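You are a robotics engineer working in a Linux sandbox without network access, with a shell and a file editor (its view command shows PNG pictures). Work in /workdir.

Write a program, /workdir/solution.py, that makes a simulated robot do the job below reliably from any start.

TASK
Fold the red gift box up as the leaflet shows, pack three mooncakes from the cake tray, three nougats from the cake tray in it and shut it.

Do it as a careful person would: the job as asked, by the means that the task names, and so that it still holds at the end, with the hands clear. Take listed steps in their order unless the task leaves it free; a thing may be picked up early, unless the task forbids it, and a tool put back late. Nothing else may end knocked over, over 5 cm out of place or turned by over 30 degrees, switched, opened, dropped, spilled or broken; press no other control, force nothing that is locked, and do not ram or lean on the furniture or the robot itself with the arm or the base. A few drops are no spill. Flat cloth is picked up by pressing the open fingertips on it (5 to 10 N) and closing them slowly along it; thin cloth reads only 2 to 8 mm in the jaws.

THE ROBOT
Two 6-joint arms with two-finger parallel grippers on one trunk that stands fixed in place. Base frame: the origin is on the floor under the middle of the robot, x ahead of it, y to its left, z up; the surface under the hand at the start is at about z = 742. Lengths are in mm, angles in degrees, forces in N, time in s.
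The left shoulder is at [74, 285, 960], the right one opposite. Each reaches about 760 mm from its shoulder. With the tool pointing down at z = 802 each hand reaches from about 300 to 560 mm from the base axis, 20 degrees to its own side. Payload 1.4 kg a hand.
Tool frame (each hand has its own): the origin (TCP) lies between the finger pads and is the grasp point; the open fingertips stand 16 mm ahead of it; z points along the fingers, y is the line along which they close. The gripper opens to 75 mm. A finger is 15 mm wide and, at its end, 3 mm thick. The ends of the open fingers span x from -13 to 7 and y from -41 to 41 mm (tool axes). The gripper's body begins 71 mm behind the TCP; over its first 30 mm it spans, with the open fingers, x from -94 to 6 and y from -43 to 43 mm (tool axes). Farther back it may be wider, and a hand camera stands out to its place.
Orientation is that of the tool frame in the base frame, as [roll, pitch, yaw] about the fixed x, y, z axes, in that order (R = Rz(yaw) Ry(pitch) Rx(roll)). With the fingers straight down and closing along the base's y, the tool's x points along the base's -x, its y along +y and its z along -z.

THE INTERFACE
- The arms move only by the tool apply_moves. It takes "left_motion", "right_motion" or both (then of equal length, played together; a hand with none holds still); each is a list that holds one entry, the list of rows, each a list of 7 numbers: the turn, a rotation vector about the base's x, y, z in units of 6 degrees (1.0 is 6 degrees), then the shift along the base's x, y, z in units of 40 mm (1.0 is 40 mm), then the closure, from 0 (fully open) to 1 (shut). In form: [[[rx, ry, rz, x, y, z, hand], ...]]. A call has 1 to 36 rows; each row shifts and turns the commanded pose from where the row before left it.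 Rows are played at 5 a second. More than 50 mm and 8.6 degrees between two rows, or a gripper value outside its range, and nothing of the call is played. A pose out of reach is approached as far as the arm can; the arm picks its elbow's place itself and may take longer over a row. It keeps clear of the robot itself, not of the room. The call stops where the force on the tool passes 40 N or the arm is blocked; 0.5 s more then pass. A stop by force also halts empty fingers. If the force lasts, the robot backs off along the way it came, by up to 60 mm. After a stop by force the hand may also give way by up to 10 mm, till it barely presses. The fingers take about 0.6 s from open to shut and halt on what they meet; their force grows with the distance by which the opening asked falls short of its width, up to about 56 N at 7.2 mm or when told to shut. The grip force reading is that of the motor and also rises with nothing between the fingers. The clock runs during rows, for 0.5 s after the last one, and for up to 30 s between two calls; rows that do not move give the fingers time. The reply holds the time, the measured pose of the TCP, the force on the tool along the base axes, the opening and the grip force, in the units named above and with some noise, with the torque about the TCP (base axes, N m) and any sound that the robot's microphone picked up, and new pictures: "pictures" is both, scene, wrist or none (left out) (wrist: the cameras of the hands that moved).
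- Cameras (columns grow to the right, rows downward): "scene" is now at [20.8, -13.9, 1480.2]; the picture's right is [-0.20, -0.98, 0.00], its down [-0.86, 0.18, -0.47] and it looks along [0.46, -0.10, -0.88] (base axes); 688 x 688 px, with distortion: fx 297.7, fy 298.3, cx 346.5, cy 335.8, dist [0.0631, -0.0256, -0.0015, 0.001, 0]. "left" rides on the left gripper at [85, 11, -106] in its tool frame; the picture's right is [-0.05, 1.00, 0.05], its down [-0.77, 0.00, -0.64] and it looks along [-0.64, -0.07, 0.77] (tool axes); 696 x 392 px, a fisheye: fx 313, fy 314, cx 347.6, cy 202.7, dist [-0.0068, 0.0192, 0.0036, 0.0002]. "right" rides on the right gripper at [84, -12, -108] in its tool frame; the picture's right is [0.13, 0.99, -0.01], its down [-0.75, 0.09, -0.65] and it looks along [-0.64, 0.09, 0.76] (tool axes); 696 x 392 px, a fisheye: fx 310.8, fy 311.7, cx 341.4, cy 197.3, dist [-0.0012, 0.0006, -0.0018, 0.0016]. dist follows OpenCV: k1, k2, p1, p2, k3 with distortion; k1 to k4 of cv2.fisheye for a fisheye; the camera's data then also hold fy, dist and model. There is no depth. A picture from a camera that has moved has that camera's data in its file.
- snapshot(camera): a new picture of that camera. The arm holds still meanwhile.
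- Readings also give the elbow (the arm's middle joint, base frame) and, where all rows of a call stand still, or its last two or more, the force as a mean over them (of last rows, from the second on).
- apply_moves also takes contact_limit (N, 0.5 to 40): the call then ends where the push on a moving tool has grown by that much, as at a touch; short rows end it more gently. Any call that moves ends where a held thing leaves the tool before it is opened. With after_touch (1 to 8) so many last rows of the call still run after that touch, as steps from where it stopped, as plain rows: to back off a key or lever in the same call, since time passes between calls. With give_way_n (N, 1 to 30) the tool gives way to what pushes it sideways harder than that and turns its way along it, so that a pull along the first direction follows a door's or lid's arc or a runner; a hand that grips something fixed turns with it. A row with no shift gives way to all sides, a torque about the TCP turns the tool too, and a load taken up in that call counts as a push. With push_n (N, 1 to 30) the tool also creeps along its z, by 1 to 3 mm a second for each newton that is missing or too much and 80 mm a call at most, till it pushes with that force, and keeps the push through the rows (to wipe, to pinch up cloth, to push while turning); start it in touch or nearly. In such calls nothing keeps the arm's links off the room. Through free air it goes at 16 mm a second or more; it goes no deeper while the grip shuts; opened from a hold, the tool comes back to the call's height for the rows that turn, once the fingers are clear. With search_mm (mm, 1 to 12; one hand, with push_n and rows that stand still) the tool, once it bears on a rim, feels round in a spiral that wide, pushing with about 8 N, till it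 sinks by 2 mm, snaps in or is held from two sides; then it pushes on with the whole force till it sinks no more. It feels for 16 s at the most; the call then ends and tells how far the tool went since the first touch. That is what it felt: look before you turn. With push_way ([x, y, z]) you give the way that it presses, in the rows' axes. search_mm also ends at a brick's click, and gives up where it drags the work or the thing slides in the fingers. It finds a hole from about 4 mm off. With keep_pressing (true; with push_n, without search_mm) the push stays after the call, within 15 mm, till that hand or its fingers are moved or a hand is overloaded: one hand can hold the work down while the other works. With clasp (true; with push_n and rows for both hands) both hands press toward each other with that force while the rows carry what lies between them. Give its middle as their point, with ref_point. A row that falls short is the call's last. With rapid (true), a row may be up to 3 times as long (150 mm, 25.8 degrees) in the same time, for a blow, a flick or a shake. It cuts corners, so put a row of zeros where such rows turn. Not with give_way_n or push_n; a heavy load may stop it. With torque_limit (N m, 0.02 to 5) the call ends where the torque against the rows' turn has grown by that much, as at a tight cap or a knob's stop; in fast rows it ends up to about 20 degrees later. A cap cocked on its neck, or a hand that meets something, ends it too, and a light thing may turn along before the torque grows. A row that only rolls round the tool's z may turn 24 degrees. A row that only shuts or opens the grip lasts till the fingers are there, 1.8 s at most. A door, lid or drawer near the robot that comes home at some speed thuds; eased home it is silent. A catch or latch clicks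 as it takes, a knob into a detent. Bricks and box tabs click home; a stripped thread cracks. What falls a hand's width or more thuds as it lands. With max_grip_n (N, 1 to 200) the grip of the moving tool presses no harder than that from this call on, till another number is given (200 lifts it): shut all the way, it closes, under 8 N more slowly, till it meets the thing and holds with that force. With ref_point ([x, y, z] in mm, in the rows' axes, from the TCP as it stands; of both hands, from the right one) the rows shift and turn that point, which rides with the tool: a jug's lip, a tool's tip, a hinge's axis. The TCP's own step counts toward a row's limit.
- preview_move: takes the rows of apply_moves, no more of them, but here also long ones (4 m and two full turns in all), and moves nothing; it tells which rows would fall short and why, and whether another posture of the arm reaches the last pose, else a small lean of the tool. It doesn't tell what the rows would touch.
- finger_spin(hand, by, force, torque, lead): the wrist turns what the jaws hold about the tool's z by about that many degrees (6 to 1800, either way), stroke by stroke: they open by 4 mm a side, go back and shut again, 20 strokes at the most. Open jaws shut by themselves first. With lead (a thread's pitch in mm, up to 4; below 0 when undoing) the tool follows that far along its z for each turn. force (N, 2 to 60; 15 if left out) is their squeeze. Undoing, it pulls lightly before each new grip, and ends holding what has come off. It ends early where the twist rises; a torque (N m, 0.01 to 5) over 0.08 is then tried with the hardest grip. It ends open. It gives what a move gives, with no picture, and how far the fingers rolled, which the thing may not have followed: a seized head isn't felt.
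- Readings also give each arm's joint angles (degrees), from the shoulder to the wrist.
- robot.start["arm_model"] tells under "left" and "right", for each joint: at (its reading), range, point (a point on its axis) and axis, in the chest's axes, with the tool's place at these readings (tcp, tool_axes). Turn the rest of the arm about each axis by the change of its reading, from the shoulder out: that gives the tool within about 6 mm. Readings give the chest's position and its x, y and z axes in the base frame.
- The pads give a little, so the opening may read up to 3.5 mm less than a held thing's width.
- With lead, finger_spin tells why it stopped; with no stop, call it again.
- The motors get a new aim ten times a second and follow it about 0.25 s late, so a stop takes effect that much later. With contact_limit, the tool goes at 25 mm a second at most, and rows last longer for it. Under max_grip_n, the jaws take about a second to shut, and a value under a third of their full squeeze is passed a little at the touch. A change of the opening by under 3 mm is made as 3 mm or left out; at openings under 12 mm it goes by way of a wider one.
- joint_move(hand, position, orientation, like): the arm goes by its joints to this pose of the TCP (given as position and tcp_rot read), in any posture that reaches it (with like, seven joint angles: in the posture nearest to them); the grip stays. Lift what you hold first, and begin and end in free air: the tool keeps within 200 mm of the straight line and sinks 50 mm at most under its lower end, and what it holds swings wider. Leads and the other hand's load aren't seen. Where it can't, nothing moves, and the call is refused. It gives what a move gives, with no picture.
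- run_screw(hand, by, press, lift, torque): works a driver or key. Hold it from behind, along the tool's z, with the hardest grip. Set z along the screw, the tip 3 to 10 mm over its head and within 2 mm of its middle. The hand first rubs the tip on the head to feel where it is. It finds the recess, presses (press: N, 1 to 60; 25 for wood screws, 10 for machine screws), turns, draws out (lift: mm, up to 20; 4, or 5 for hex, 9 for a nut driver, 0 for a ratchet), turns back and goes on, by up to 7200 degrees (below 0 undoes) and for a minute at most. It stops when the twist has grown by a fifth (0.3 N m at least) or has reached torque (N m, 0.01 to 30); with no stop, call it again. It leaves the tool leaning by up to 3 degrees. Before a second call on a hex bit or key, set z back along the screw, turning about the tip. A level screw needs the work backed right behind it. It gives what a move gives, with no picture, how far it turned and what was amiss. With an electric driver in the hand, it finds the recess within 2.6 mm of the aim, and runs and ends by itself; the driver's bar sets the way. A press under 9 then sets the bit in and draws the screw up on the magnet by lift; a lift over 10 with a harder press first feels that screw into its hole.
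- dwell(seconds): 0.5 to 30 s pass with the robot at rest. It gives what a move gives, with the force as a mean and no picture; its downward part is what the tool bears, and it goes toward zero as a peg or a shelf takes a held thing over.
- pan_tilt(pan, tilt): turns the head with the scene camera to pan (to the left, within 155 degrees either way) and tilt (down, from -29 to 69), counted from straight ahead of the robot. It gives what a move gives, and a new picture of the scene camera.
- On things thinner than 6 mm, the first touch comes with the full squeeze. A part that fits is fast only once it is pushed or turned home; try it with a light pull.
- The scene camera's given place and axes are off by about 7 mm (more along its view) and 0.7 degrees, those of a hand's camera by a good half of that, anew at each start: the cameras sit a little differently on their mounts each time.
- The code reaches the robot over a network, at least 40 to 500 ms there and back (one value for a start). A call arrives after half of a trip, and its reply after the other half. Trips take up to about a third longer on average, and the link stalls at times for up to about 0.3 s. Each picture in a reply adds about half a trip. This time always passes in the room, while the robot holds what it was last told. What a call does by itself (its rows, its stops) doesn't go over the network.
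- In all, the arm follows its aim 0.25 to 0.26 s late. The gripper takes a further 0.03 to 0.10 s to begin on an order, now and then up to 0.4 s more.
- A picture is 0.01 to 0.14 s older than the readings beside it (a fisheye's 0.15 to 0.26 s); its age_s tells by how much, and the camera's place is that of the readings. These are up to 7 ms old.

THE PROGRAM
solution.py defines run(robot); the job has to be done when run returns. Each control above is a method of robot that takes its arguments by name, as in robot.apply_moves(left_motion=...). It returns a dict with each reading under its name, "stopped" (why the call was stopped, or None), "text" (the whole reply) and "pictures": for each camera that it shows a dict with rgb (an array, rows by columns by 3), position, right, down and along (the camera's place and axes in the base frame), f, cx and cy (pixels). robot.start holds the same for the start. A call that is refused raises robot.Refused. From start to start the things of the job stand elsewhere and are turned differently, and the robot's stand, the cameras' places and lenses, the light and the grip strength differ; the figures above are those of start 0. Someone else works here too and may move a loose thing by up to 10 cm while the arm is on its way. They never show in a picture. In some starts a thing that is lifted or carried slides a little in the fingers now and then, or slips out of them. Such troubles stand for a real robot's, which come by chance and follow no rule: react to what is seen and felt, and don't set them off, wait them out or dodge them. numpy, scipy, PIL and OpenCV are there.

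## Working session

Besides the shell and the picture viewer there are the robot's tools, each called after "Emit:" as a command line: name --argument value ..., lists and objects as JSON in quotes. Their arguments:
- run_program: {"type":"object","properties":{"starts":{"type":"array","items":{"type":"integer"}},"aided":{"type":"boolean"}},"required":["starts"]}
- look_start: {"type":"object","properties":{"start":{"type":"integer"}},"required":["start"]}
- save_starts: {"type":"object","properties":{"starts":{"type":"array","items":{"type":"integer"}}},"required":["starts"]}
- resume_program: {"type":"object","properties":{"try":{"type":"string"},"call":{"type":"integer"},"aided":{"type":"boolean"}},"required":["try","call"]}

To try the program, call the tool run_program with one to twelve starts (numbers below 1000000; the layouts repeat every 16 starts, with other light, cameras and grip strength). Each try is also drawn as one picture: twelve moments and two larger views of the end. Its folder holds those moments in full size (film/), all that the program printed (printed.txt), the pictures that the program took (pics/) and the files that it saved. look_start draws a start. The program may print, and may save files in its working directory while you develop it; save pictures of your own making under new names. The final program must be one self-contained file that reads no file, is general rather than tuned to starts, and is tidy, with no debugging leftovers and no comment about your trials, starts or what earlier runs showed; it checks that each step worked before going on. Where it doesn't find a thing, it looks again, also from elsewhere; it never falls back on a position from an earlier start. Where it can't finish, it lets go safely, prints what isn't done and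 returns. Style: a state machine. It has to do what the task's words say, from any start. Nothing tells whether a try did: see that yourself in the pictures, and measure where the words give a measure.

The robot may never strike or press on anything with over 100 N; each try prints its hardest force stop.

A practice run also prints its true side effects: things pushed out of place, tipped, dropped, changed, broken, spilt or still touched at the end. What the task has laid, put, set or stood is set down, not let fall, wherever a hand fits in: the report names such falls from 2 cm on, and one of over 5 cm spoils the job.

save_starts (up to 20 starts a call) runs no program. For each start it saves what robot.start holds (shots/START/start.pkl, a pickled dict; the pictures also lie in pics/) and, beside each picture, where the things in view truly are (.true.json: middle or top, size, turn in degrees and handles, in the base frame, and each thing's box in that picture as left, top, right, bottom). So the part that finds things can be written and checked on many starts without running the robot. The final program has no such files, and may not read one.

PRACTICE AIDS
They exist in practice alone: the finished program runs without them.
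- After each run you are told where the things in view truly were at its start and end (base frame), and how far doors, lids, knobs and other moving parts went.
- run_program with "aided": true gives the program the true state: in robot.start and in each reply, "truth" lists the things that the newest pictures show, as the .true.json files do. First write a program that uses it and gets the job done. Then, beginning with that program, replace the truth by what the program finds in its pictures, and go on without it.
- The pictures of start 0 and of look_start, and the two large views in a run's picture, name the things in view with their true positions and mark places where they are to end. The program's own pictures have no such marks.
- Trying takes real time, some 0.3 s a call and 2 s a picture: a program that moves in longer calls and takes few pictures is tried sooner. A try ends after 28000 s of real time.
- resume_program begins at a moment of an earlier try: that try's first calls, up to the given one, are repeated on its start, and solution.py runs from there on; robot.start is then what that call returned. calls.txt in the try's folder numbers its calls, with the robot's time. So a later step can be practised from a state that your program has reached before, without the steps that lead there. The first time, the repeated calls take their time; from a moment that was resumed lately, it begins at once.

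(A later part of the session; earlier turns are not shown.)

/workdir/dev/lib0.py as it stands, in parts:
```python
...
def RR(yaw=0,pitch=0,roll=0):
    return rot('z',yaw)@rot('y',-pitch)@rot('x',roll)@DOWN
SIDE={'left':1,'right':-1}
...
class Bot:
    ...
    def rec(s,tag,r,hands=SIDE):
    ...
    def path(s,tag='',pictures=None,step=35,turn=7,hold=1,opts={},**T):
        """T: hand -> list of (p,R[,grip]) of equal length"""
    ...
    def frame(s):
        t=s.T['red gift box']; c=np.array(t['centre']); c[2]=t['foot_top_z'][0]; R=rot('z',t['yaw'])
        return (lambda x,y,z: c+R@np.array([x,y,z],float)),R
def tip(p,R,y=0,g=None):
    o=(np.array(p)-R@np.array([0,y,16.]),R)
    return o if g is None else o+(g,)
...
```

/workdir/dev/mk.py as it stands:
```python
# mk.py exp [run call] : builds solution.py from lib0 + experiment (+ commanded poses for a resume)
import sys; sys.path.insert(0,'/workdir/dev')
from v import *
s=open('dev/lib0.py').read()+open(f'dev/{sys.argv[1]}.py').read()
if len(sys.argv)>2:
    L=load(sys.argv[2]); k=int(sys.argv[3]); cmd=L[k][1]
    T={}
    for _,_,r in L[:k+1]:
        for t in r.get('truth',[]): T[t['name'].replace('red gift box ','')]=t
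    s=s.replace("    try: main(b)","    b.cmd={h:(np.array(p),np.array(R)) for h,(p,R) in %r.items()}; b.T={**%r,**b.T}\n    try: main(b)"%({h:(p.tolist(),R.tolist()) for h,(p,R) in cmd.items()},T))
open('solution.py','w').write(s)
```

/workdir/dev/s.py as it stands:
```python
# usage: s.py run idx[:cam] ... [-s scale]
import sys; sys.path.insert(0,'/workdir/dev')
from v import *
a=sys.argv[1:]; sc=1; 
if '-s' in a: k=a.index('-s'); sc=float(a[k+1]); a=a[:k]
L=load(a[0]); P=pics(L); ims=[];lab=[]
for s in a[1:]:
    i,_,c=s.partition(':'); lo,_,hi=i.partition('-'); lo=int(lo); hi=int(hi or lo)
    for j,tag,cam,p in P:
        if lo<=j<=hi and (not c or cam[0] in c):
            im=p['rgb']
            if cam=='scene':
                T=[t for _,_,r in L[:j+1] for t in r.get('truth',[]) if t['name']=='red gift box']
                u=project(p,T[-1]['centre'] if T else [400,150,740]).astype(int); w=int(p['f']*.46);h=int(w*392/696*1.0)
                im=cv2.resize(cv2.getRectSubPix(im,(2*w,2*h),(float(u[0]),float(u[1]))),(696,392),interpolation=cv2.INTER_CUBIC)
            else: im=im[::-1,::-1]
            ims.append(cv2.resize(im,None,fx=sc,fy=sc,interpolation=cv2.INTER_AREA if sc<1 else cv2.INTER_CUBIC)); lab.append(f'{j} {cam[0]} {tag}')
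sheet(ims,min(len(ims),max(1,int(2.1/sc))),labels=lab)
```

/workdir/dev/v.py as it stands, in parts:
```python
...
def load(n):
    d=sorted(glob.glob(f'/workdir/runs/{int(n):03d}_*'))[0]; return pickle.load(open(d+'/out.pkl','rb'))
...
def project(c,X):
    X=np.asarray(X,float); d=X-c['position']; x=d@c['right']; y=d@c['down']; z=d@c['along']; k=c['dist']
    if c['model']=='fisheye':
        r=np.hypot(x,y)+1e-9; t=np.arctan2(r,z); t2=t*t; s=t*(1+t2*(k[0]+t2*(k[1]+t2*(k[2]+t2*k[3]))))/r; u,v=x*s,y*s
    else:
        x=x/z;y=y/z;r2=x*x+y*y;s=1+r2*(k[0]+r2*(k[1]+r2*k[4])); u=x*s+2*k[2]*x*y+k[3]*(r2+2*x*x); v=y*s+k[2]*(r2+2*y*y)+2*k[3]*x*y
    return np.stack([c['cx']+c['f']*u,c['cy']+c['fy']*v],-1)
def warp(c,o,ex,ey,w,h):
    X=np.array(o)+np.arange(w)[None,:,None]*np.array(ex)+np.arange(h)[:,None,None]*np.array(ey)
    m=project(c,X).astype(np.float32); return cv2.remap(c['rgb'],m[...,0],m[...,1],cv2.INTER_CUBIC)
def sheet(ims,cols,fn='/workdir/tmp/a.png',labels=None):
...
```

```bash
cd /workdir && cat > dev/e2.py <<'E'
def main(b):
    P0,RB=b.frame()
    off=np.array([2,8,0.])
    PL=lambda *a:P0(*a)-off
    def F(a,r=42,t=-20): return tip(PL(-101.5-r*np.cos(np.radians(a)),20,r*np.sin(np.radians(a))-3),RR(69.6,0,t))
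    for w in ((),(5,),(10,),(20,),(30,30),(30,)*6):
        b.path('arc',left=[F(a,44) for a in range(40,131,10)]+[F(134,44)],hold=2,pictures='wrist')
        for s in w: b.rec('dwell%d'%s,b.r.dwell(seconds=s),[])
        b.path('rel',left=[F(a,42) for a in (120,100,80,60,40)],hold=1,pictures='wrist')
E
python dev/mk.py e2 17 13
```

```text
(no output)
```

Emit:
resume_program --try "017_start0" --call 33 --aided true

```text
start 0: the program ran to its end; ended at 411 s after 23 calls; force stops 0; side effects: gift is still touched; picture: runs/018_start0/film.png
truly, at the start (base frame, mm): red gift box middle [425.0, 126.0, 744.0], turned -20.0 degrees; mooncake middle [471.0, -344.0, 756.0], turned 10.0 degrees; red gift box inside top [425.0, 128.0, 745.0], turned -20.0 degrees; mooncake middle [358.0, -272.0, 756.0], turned 133.0 degrees; mooncake middle [450.0, -170.0, 756.0], turned 145.0 degrees; nougat middle [388.0, -363.0, 756.0], turned 123.0 degrees; nougat middle [361.0, -186.0, 756.0], turned -17.0 degrees; nougat middle [459.0, -262.0, 756.0], turned 31.0 degrees; red gift box left front ear middle [265.0, 66.0, 744.0], turned to -0.0 degrees (shut 90.0, open 0.0); cake tray middle [414.0, -260.0, 749.0], turned -167.0 degrees; red gift box wall top middle [375.0, -8.0, 744.0], turned to -0.0 degrees (shut 90.0, open 0.0); red gift box inner wall middle [364.0, -35.0, 744.0], turned to -0.0 degrees (shut 90.0, open 0.0); red gift box front wall middle [385.0, 20.0, 744.0], turned to -0.0 degrees (shut 90.0, open 0.0); red gift box left side middle [305.0, 171.0, 744.0], turned to 0.0 degrees (shut 90.0, open 0.0); red gift box right front ear middle [505.0, -24.0, 744.0], turned to 0.0 degrees (shut 90.0, open 0.0); red gift box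 left back ear middle [344.0, 276.0, 744.0], turned to 0.0 degrees (shut 90.0, open 0.0)
truly, at the end (base frame, mm): red gift box middle [438.0, 127.0, 744.0], turned -22.0 degrees; mooncake middle [471.0, -344.0, 756.0], turned 10.0 degrees; red gift box inside top [439.0, 128.0, 745.0], turned -22.0 degrees; nougat middle [388.0, -363.0, 756.0], turned 123.0 degrees; red gift box left side middle [340.0, 167.0, 770.0], turned to 78.9 degrees (shut 90.0, open 0.0); red gift box front wall middle [395.0, 22.0, 744.0], turned to 0.1 degrees (shut 90.0, open 0.0); red gift box wall top middle [384.0, -6.0, 744.0], turned to -0.0 degrees (shut 90.0, open 0.0); red gift box right front ear middle [514.0, -26.0, 744.0], turned to 0.1 degrees (shut 90.0, open 0.0); red gift box inner wall middle [373.0, -33.0, 744.0], turned to -0.0 degrees (shut 90.0, open 0.0); red gift box left back ear middle [383.0, 271.0, 770.0], turned to 0.0 degrees (shut 90.0, open 0.0); red gift box right side middle [557.0, 78.0, 744.0], turned to 0.0 degrees (shut 90.0, open 0.0); red gift box left front ear middle [297.0, 63.0, 770.0], turned to -0.0 degrees (shut 90.0, open 0.0); red gift box back wall middle [482.0, 231.0, 744.0], turned to -0.0 degrees (shut 90.0, open 0.0); red gift box right back ear middle [600.0, 182.0, 744.0], turned to 0.0 degrees (shut 90.0, open 0.0); red gift box left lid wing middle [415.0, 379.0, 744.0], turned to 0.0 degrees (shut 90.0, open 0.0); red gift box lid middle [523.0, 331.0, 744.0], turned to -0.0 degrees (shut 90.0, open 0.0)
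truly, parts that move: red gift box left front ear turns from 90 (shut) to 0 (open) degrees: -0 at the start, -0 to -0 on the way, -0 at the end; red gift box wall top turns from 90 (shut) to 0 (open) degrees: -0 at the start, -0 to -0 on the way, -0 at the end; red gift box inner wall turns from 90 (shut) to 0 (open) degrees: -0 at the start, -0 to -0 on the way, -0 at the end; red gift box front wall turns from 90 (shut) to 0 (open) degrees: -0 at the start, -0 to 0.1 on the way, 0.1 at the end; red gift box left side turns from 90 (shut) to 0 (open) degrees: 0 at the start, 0 to 132.8 on the way, 78.9 at the end; red gift box right front ear turns from 90 (shut) to 0 (open) degrees: 0 at the start, 0 to 0.1 on the way, 0.1 at the end; red gift box left back ear turns from 90 (shut) to 0 (open) degrees: 0 at the start, 0 to 0 on the way, 0 at the end; red gift box right side turns from 90 (shut) to 0 (open) degrees: 0 at the start, 0 to 0 on the way, 0 at the end
```

```bash
cd /workdir && cut -c1-200 runs/018_start0/log.txt
```

```text
#1 arc |l 350.1 169.5 779.8 e -21.5 4.5 -5.9 r 1.3 4.2 -1.2 F -7 3 5 w 0.0/42 T ls=114 fw=0 rfe=0 box ([437.0, 126.0, 744.0], -22.0, 0)
#2 rel |l 312.7 189.5 780.8 e -0.7 1.0 -0.2 r 0.2 0.2 0.2 F 0 -1 -0 w 0.0/44 T ls=57 fw=0 rfe=0 box ([437.0, 126.0, 744.0], -23.0, 0)
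#3 arc |l 360.9 166.1 782.3 e -10.7 1.1 -3.4 r 0.5 2.1 -0.7 F -5 3 4 w 0.0/43 T ls=129 fw=0 rfe=0
#4 dwell5 T ls=129 fw=0 rfe=0
#5 rel |l 313.1 187.6 780.1 e -0.3 -0.9 -0.9 r 0.1 0.1 0.2 F -1 -1 2 w 0.0/43 T ls=75 fw=0 rfe=0
#6 arc |l 362.4 165.9 783.4 e -9.2 0.9 -2.3 r 0.3 1.6 -0.5 F -5 2 3 w 0.0/43 T ls=130 fw=0 rfe=0
#7 dwell10 T ls=130 fw=0 rfe=0
#8 rel |l 311.9 186.6 780.8 e -1.5 -1.9 -0.2 r 0.1 0.1 0.2 F -1 -0 1 w 0.0/43 T ls=77 fw=0 rfe=0
#9 arc |l 363.6 164.6 782.9 e -8.0 -0.4 -2.8 r 0.3 1.3 -0.5 F -4 2 4 w 0.0/43 T ls=133 fw=0 rfe=0
#10 dwell20 T ls=133 fw=0 rfe=0
#11 rel |l 310.7 187.6 782.4 e -2.7 -0.9 1.4 r 0.2 0.0 0.0 F 0 1 2 w 0.0/43 T ls=79 fw=0 rfe=0
#12 arc |l 364.5 165.4 783.5 e -7.1 0.4 -2.2 r 0.2 1.4 -0.5 F -4 2 3 w 0.0/43 T ls=133 fw=0 rfe=0
#13 dwell30 T ls=133 fw=0 rfe=0 box ([438.0, 126.0, 744.0], -23.0, 0)
#14 dwell30 T ls=133 fw=0 rfe=0
#15 rel |l 311.7 187.7 779.0 e -1.7 -0.8 -2.0 r 0.2 0.0 0.1 F 1 -1 1 w 0.0/43 T ls=79 fw=0 rfe=0
#16 arc |l 362.7 165.1 783.5 e -8.9 0.1 -2.2 r 0.4 1.3 -0.4 F -4 3 3 w 0.0/43 T ls=131 fw=0 rfe=0
#17 dwell30 T ls=131 fw=0 rfe=0 box ([438.0, 126.0, 744.0], -22.0, 0)
#18 dwell30 T ls=131 fw=0 rfe=0
#19 dwell30 T ls=131 fw=0 rfe=0
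#20 dwell30 T ls=131 fw=0 rfe=0
#21 dwell30 T ls=130 fw=0 rfe=0 box ([438.0, 127.0, 744.0], -22.0, 0)
#22 dwell30 T ls=130 fw=0 rfe=0
#23 rel |l 312.7 185.8 779.7 e -0.7 -2.7 -1.3 r 0.2 -0.1 0.1 F -1 -1 2 w 0.0/43 T ls=79 fw=0 rfe=0
```

```bash
cd /workdir
python - <<'E'
import pickle,numpy as np
np.set_printoptions(precision=3,suppress=True,linewidth=150)
s=pickle.load(open('shots/0/start.pkl','rb'))
print(s.keys()); print(s['arm_model']['left'])
print({k:v for k,v in s['pictures']['left'].items() if k!='rgb'})
print(s['text'][-900:])
E
python dev/fit0.py | tail -16
```

```text
dict_keys(['stopped', 'text', 'time_s', 'left_position', 'left_tcp_rot', 'left_contact_force', 'left_torque', 'left_gripper_width', 'left_grasp_force', 'left_joint angles', 'left_elbow', 'right_position', 'right_tcp_rot', 'right_contact_force', 'right_torque', 'right_gripper_width', 'right_grasp_force', 'right_joint angles', 'right_elbow', 'chest position', 'chest axes', 'head pan, tilt', 'pictures', 'arm_model'])
{'at': [47.35, 23.65, 0.0, 81.54, 74.71, 90.14, 47.18], 'range': [[-148.0, 173.0], [-88.0, 118.0], [0.0, 0.0], [2.0, 175.0], [-88.0, 88.0], [2.0, 178.0], [-118.0, 118.0]], 'point': [[60.0, 300.0, -40.9], [73.5, 285.3, 0.0], [73.5, 285.3, 0.0], [145.3, 207.4, 241.8], [316.1, 21.9, 235.6], [343.0, -7.2, 161.6], [316.4, 21.9, 126.3]], 'axis': [[0.0, 0.0, -1.0], [0.7355, 0.6776, 0.0], [0.0, 0.0, 0.0], [0.7355, 0.6776, 0.0], [0.7355, 0.6776, 0.0], [0.6776, -0.7355, 0.0019], [-0.0031, -0.0003, 1.0]], 'slides': [False, False, False, False, False, False, False], 'tcp': [272.8, 22.0, -4.9], 'tool_axes': [[-1.0, 0.0029, -0.0031], [0.0029, 1.0, 0.0003], [0.0031, 0.0003, -1.0]]}
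{'position': array([ 188.8,   32. , 1061. ]), 'right': array([ 0.05 ,  0.998, -0.049]), 'down': array([ 0.765, -0.007,  0.643]), 'along': array([ 0.642, -0.07 , -0.764]), 'f': 313.0, 'cx': 347.6, 'cy': 202.7, 'fy': 314.0, 'dist': array([-0.007,  0.019,  0.004,  0.   ]), 'model': 'fisheye', 'age_s': 0.203}
time_s: 0.0
left_position: [272.9, 22.1, 955.1]
left_tcp_rot: [180.0, 0.2, 179.8]
left_contact_force: [-1.4, 1.1, 0.3]
left_torque: [-0.01, -0.01, 0.01]
left_gripper_width: 75.0
left_grasp_force: 0.0
left_joint angles: [47.3, 23.6, 0.0, 81.5, 74.7, 90.1, 47.2]
left_elbow: [145.0, 206.8, 1202.2]
right_position: [361.2, -320.2, 954.9]
right_tcp_rot: [179.9, 0.3, -179.8]
right_contact_force: [-0.3, 0.7, -0.6]
right_torque: [0.0, -0.05, -0.02]
right_gripper_width: 75.0
right_grasp_force: 0.1
right_joint angles: [-3.4, 16.1, 0.0, 91.8, 71.8, 89.8, -3.6]
right_elbow: [153.1, -304.9, 1213.8]
chest position: [0.2, -0.1, 960.0]
chest axes: [[1.0, -0.0003, 0.0], [0.0003, 1.0, 0.0], [0.0, 0.0, 1.0]]
head pan, tilt: [-11.7, 61.9]
left 331 [-0.5 14.  -6.5] [-1.7 -1.7  1.6] 0.46
left 276 [ 0.2 13.2 -4.6] [-1.5 -1.2  1.4] 0.48
left 303 [-3.5 10.9 -7.7] [-1.2 -2.4  1.9] 0.48
left 240 [-4.3  9.3 -4.9] [-0.5 -1.8  2. ] 0.41
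left 327 [-1.1 12.  -5.7] [-1.2 -1.4  1.5] 0.45
left 349 [-3.7 11.7 -8.2] [-0.9 -2.5  1.9] 0.44
left 254 [ 4.2  7.7 -2.7] [ 0.1 -0.7  2.1] 0.4
left 186 [ 6.1  4.4 -6.6] [-2.3 -0.6  1.7] 0.12
left 182 [-9.1  0.4  0.1] [-0.6 -0.7  1.5] 0.01
left 184 [-2.6 12.8 -8.6] [-2.2 -2.3  1.8] 0.51
left 191 [-16.8   7.5  -9.4] [-1.6 -4.8  3.1] 0.47
left 197 [-3.  11.3 -8.8] [-1.4 -2.   1.8] 0.49
right 399 [9.2 6.3 3.7] [-5.4  0.9  1.6] 0.45
right 342 [11.4  7.5  5.6] [-4.6  0.1  1.4] 0.48
right 244 [10.3  6.   1. ] [-4.7  1.1  2.1] 0.44
right 175 [-2.6 -1.8  4.7] [-5.4 -0.7  0.5] 0.04
```

```bash
cd /workdir && python - <<'E'
import sys; sys.path.insert(0,'dev')
from v import *
ims=[]
for i in range(16):
    s=pickle.load(open(f'shots/{i}/start.pkl','rb')); c=s['pictures']['scene']
    k=3.2
    im=warp(c,[950,750,742],[0,-k,0],[-k,0,0],470,295).copy()
    for x in (200,400,600,800): cv2.line(im,(0,int((950-x)/k)),(470,int((950-x)/k)),(0,0,255),1)
    for y in (-400,0,400): cv2.line(im,(int((750-y)/k),0),(int((750-y)/k),300),(0,0,255),1)
    ims.append(im)
sheet(ims,4,labels=[str(i) for i in range(16)])
E
```

```text
(no output)
```

View /workdir/tmp/a.png

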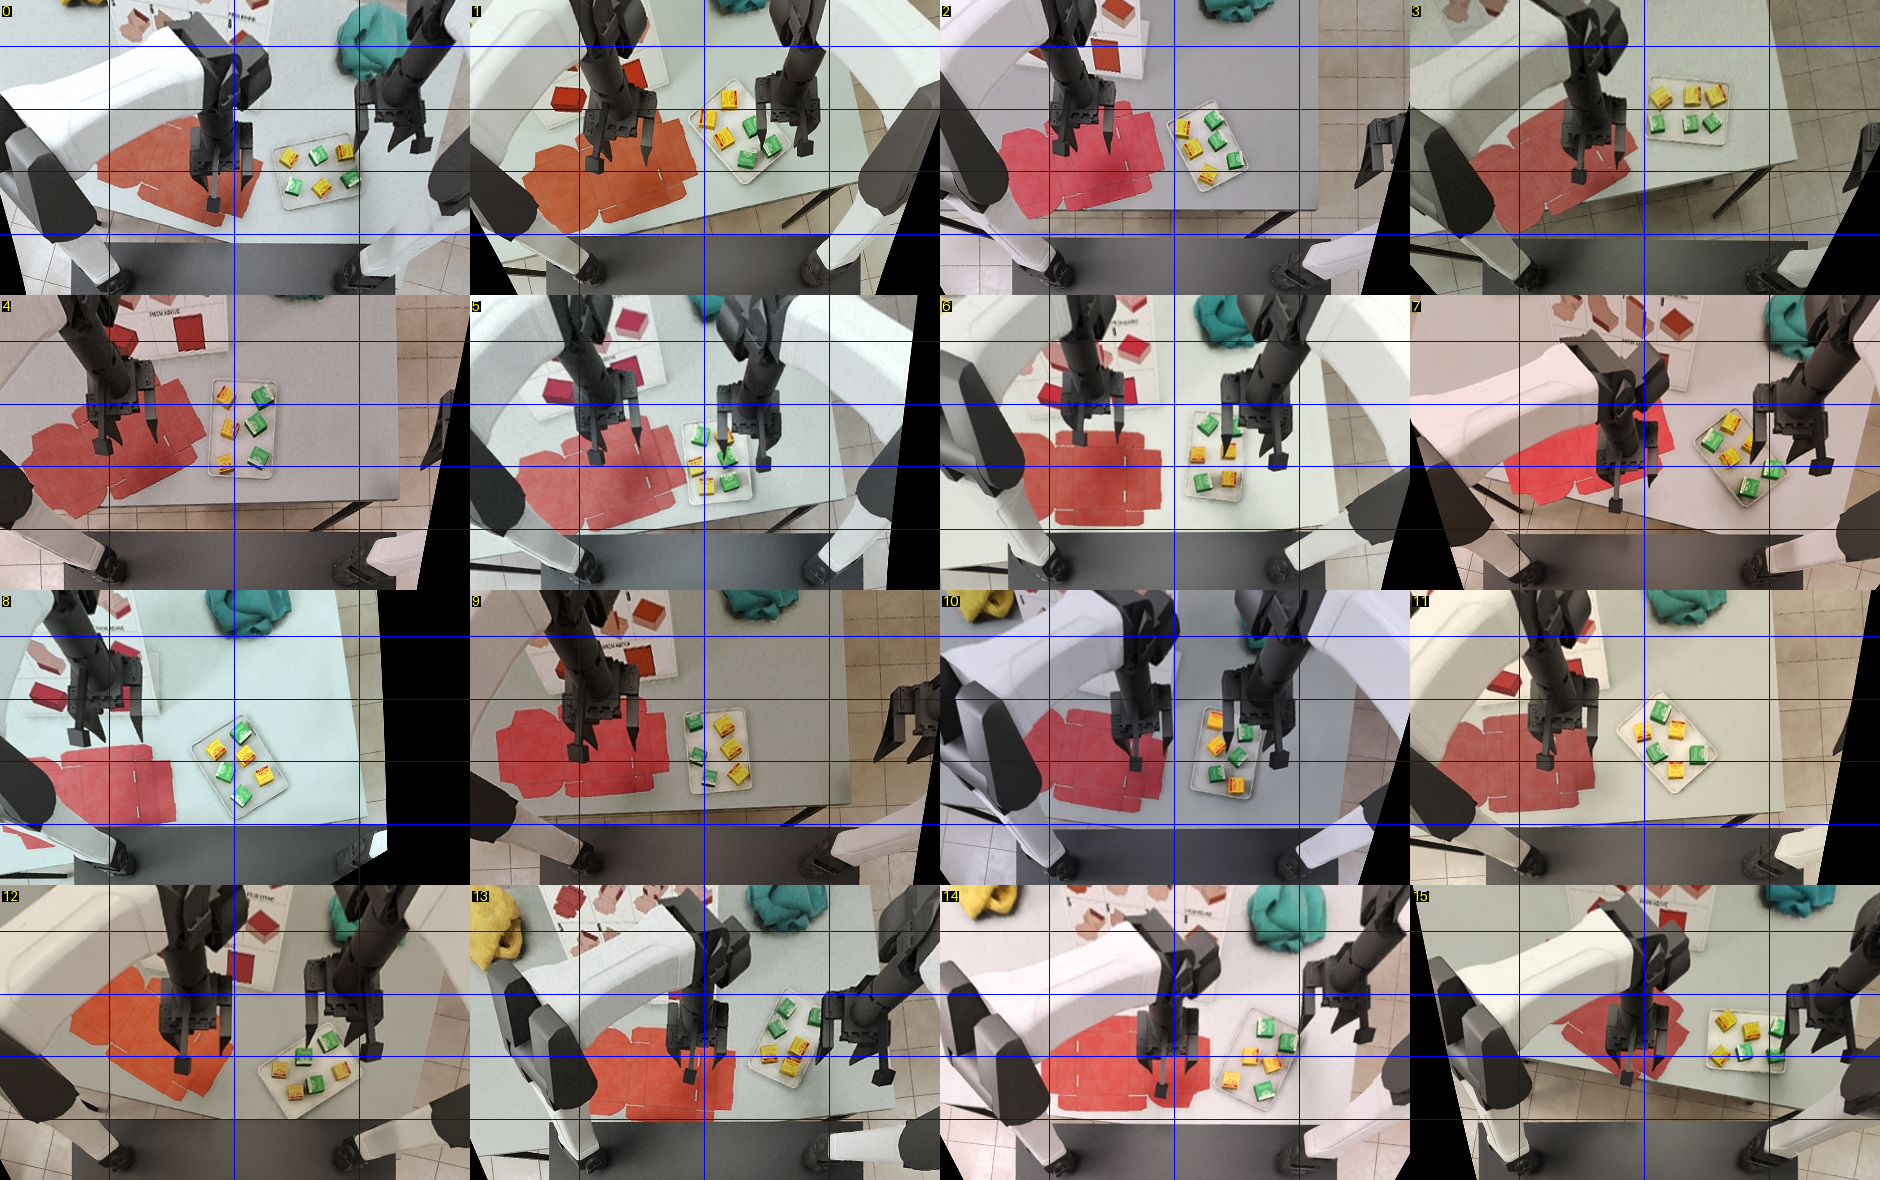

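```bash
cd /workdir && python - <<'E'
import sys; sys.path.insert(0,'dev')
from v import *
from lib0 import *
ims=[]
for i,h in ((0,'left'),(1,'right'),(2,'left'),(4,'left'),(6,'left'),(9,'left')):
    s=pickle.load(open(f'shots/{i}/start.pkl','rb')); c=s['pictures'][h]
    p=np.array(s[h+'_position']); R=Rot.from_euler('xyz',s[h+'_tcp_rot'],degrees=True).as_matrix()
    print(i,h,np.round(R.T@(c['position']-p),1),np.round(R.T@c['along'],2),c['f'])
    for sg in (-1,1):
        X=np.array([[7,37.5*sg,16],[7,40.5*sg,16],[7,37.5*sg,-10],[7,44.5*sg,-10],[-3,37.5*sg,16],[-13,37.5*sg,0]])@R.T+p
        u=project(c,X); o=(u[0]+[0,18]).round().astype(int); k=4
        im=cv2.resize(c['rgb'][o[1]-40:o[1]+40,o[0]-30:o[0]+30],None,fx=k,fy=k,interpolation=cv2.INTER_CUBIC)
        for q in u: cv2.circle(im,tuple(((q-o+[30.5,40.5])*k).astype(int).tolist()),2,(0,255,0),-1)
        ims.append(im)
sheet(ims,6)
E
```

```text
0 left [  83.8    9.6 -106.2] [-0.64 -0.07  0.77] 313.0
1 right [  77.1  -10.3 -104. ] [-0.61  0.06  0.79] 313.0
2 left [  84.7    8.  -105.1] [-0.66  0.    0.75] 314.6
4 left [  78.5    0.7 -103.9] [-0.66 -0.13  0.74] 320.0
6 left [  85.9    0.8 -106.7] [-0.66 -0.06  0.75] 306.9
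9 left [  84.    11.1 -104.4] [-0.58 -0.03  0.82] 334.4
```

View /workdir/tmp/a.png

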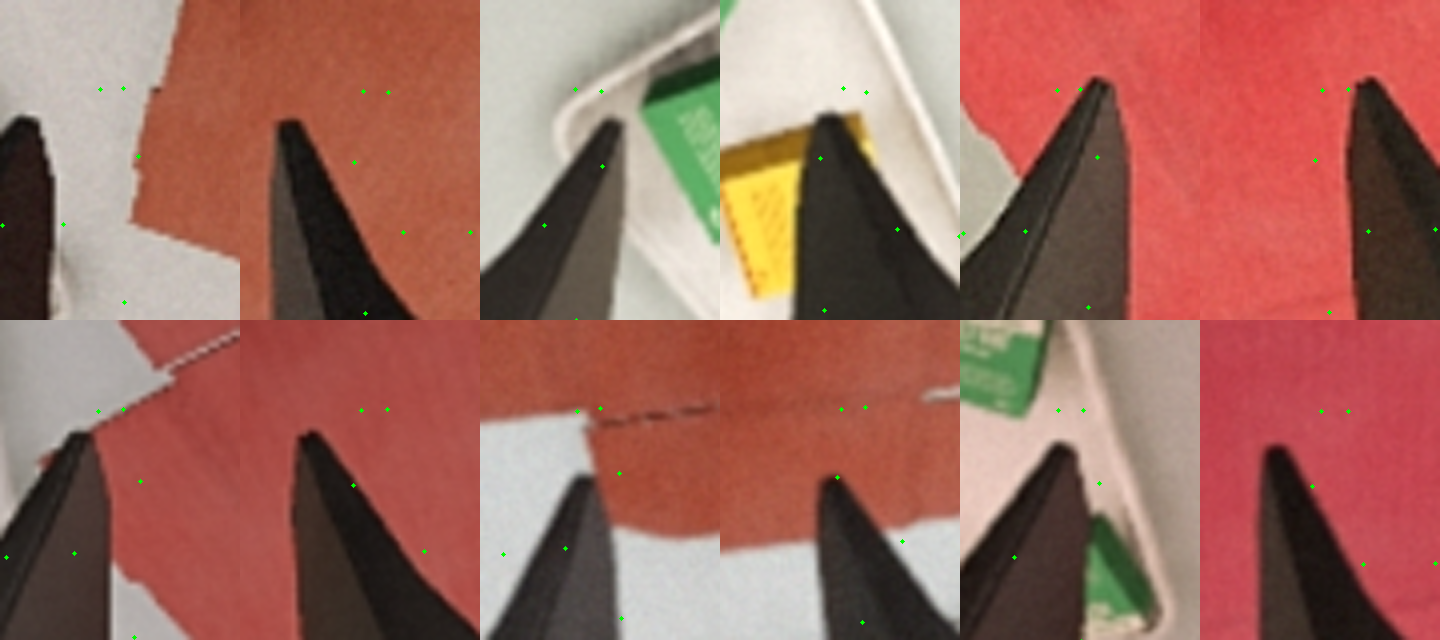

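```bash
cd /workdir && cat > tmp/t1.py <<'E'
import sys; sys.path.insert(0,'dev')
from v import *
from lib0 import *
from scipy.optimize import least_squares
np.set_printoptions(precision=2,suppress=True,linewidth=150)
O=[];ims=[]
for i in range(16):
  for h in SIDE:
    s=pickle.load(open(f'shots/{i}/start.pkl','rb')); c=s['pictures'][h]
    p=np.array(s[h+'_position']); R=Rot.from_euler('xyz',s[h+'_tcp_rot'],degrees=True).as_matrix()
    U=[]
    for sg in (-1,1):
        u,b=project(c,np.array([[7,39*sg,16],[0,41*sg,-15]])@R.T+p); d=(u-b)/np.linalg.norm(u-b)
        k=3; im=cv2.resize(cv2.getRectSubPix(c['rgb'].max(2),(161,161),tuple(u)),None,fx=k,fy=k,interpolation=cv2.INTER_CUBIC)
        n,lab=cv2.connectedComponents(cv2.morphologyEx((im<95).astype(np.uint8),cv2.MORPH_OPEN,np.ones((7,7),np.uint8)))
        q=((b-u+80.5)*k).astype(int); w=lab[q[1]-30:q[1]+30,q[0]-30:q[0]+30]; l=np.bincount(w[w>0]).argmax()
        P=(np.argwhere(lab==l)[:,::-1]+.5)/k-80.5+u; t=P@d; U.append(P[t>t.max()-1.5].mean(0)+.7*d)
    X=np.array([[7,-39,16],[7,39,16.]])
    r=least_squares(lambda v:(project(c,(X+v)@R.T+p)-U).ravel(),np.zeros(3))
    A=np.array([c['right'],c['down'],c['along']])@R
    print(i,h,r.x,A@r.x,np.abs(r.fun).max().round(1))
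    if np.abs(r.fun).max()<1.5: O.append(np.r_[r.x,A@r.x])
print(len(O),np.mean(O,0),np.median(O,0),np.std(O,0))
E
python tmp/t1.py
```

```text
0 left [ -2.38 -10.58  -2.52] [-10.57   3.49   0.31] 0.2
0 right [ 2.15 -5.65 -1.8 ] [-5.31 -0.98 -3.26] 0.5
1 left [ 0.75 -0.29  1.96] [-0.11 -1.86  1.  ] 0.2
1 right [-9.58  1.07  9.21] [ 0.13  1.98 13.19] 0.1
2 left [0.44 3.87 0.7 ] [ 3.85 -0.91  0.25] 0.2
2 right [-6.37  5.94  4.33] [4.93 2.58 7.98] 0.3
3 left [-6.22 -0.57 -4.  ] [0.2  7.36 0.91] 0.3
3 right [-47.63 -25.38 125.85] [-32.55 -36.49 127.91] 37.7
4 left [-6.64 -5.98  6.15] [-4.75  1.08  9.69] 0.4
4 right [ 6.48 -3.17 -4.6 ] [-2.21 -2.73 -7.8 ] 0.1
5 left [-1.53 -1.55 -4.36] [-1.17  4.09 -2.39] 0.4
5 right [-4.45 -1.01 -1.85] [-1.76  4.54  0.76] 0.0
6 left [-9.67 -2.7  -0.56] [-1.6   7.85  6.07] 0.0
6 right [-4.51 -2.93 -2.55] [-2.95  5.17  0.15] 0.0
7 left [-4.41 -4.4   8.08] [-4.07 -0.61  9.34] 0.7
7 right [-4.22 -2.29  1.52] [-2.43  2.34  3.74] 0.3
8 left [-8.22  2.13 -2.26] [2.88 7.51 3.55] 1.2
8 right [-6.3   0.69 -2.95] [0.75 6.64 2.07] 0.1
9 left [-10.11  -4.93   7.68] [-4.61  3.86 12.22] 0.1
9 right [-4.19 -1.27  0.15] [-1.17  3.34  2.58] 0.5
10 left [-0.93  1.2  -0.63] [1.38 0.9  0.06] 0.2
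10 right [-15.77   5.05  19.71] [ 1.8  -0.33 25.68] 1.9
11 left [ 2.25 -2.01 -0.56] [-2.27 -1.43 -1.49] 0.1
11 right [-1.18  0.52  1.44] [0.48 0.18 1.87] 0.8
12 left [-4.12 -1.61 -1.77] [-1.02  4.56  0.92] 0.1
12 right [-1.83 -4.84  0.52] [-5.02  0.42  1.33] 0.4
13 left [-2.72 -0.06 -1.9 ] [0.53 3.26 0.25] 0.1
13 right [ 3.12 -0.18 -6.88] [-0.53  1.87 -7.3 ] 0.9
14 left [-2.87 -1.8  -1.78] [-1.34  3.58  0.12] 0.5
14 right [-1.46 -7.97 -1.19] [-8.16  0.43 -0.48] 0.7
15 left [ 0.06 -2.49 -3.23] [-2.24  2.3  -2.52] 0.5
15 right [ 0.25  0.23 -5.6 ] [ 0.21  2.9  -4.8 ] 1.2
30 [-2.95 -1.75 -0.31 -1.6   2.46  1.61] [-2.79 -1.58 -1.48 -1.26  2.46  0.84] [3.93 3.31 3.93 3.2  2.78 4.95]
```

```bash
cd /workdir && python dev/s.py 17 12 17 22 25 26 -s 1
```

```text
(no output)
```

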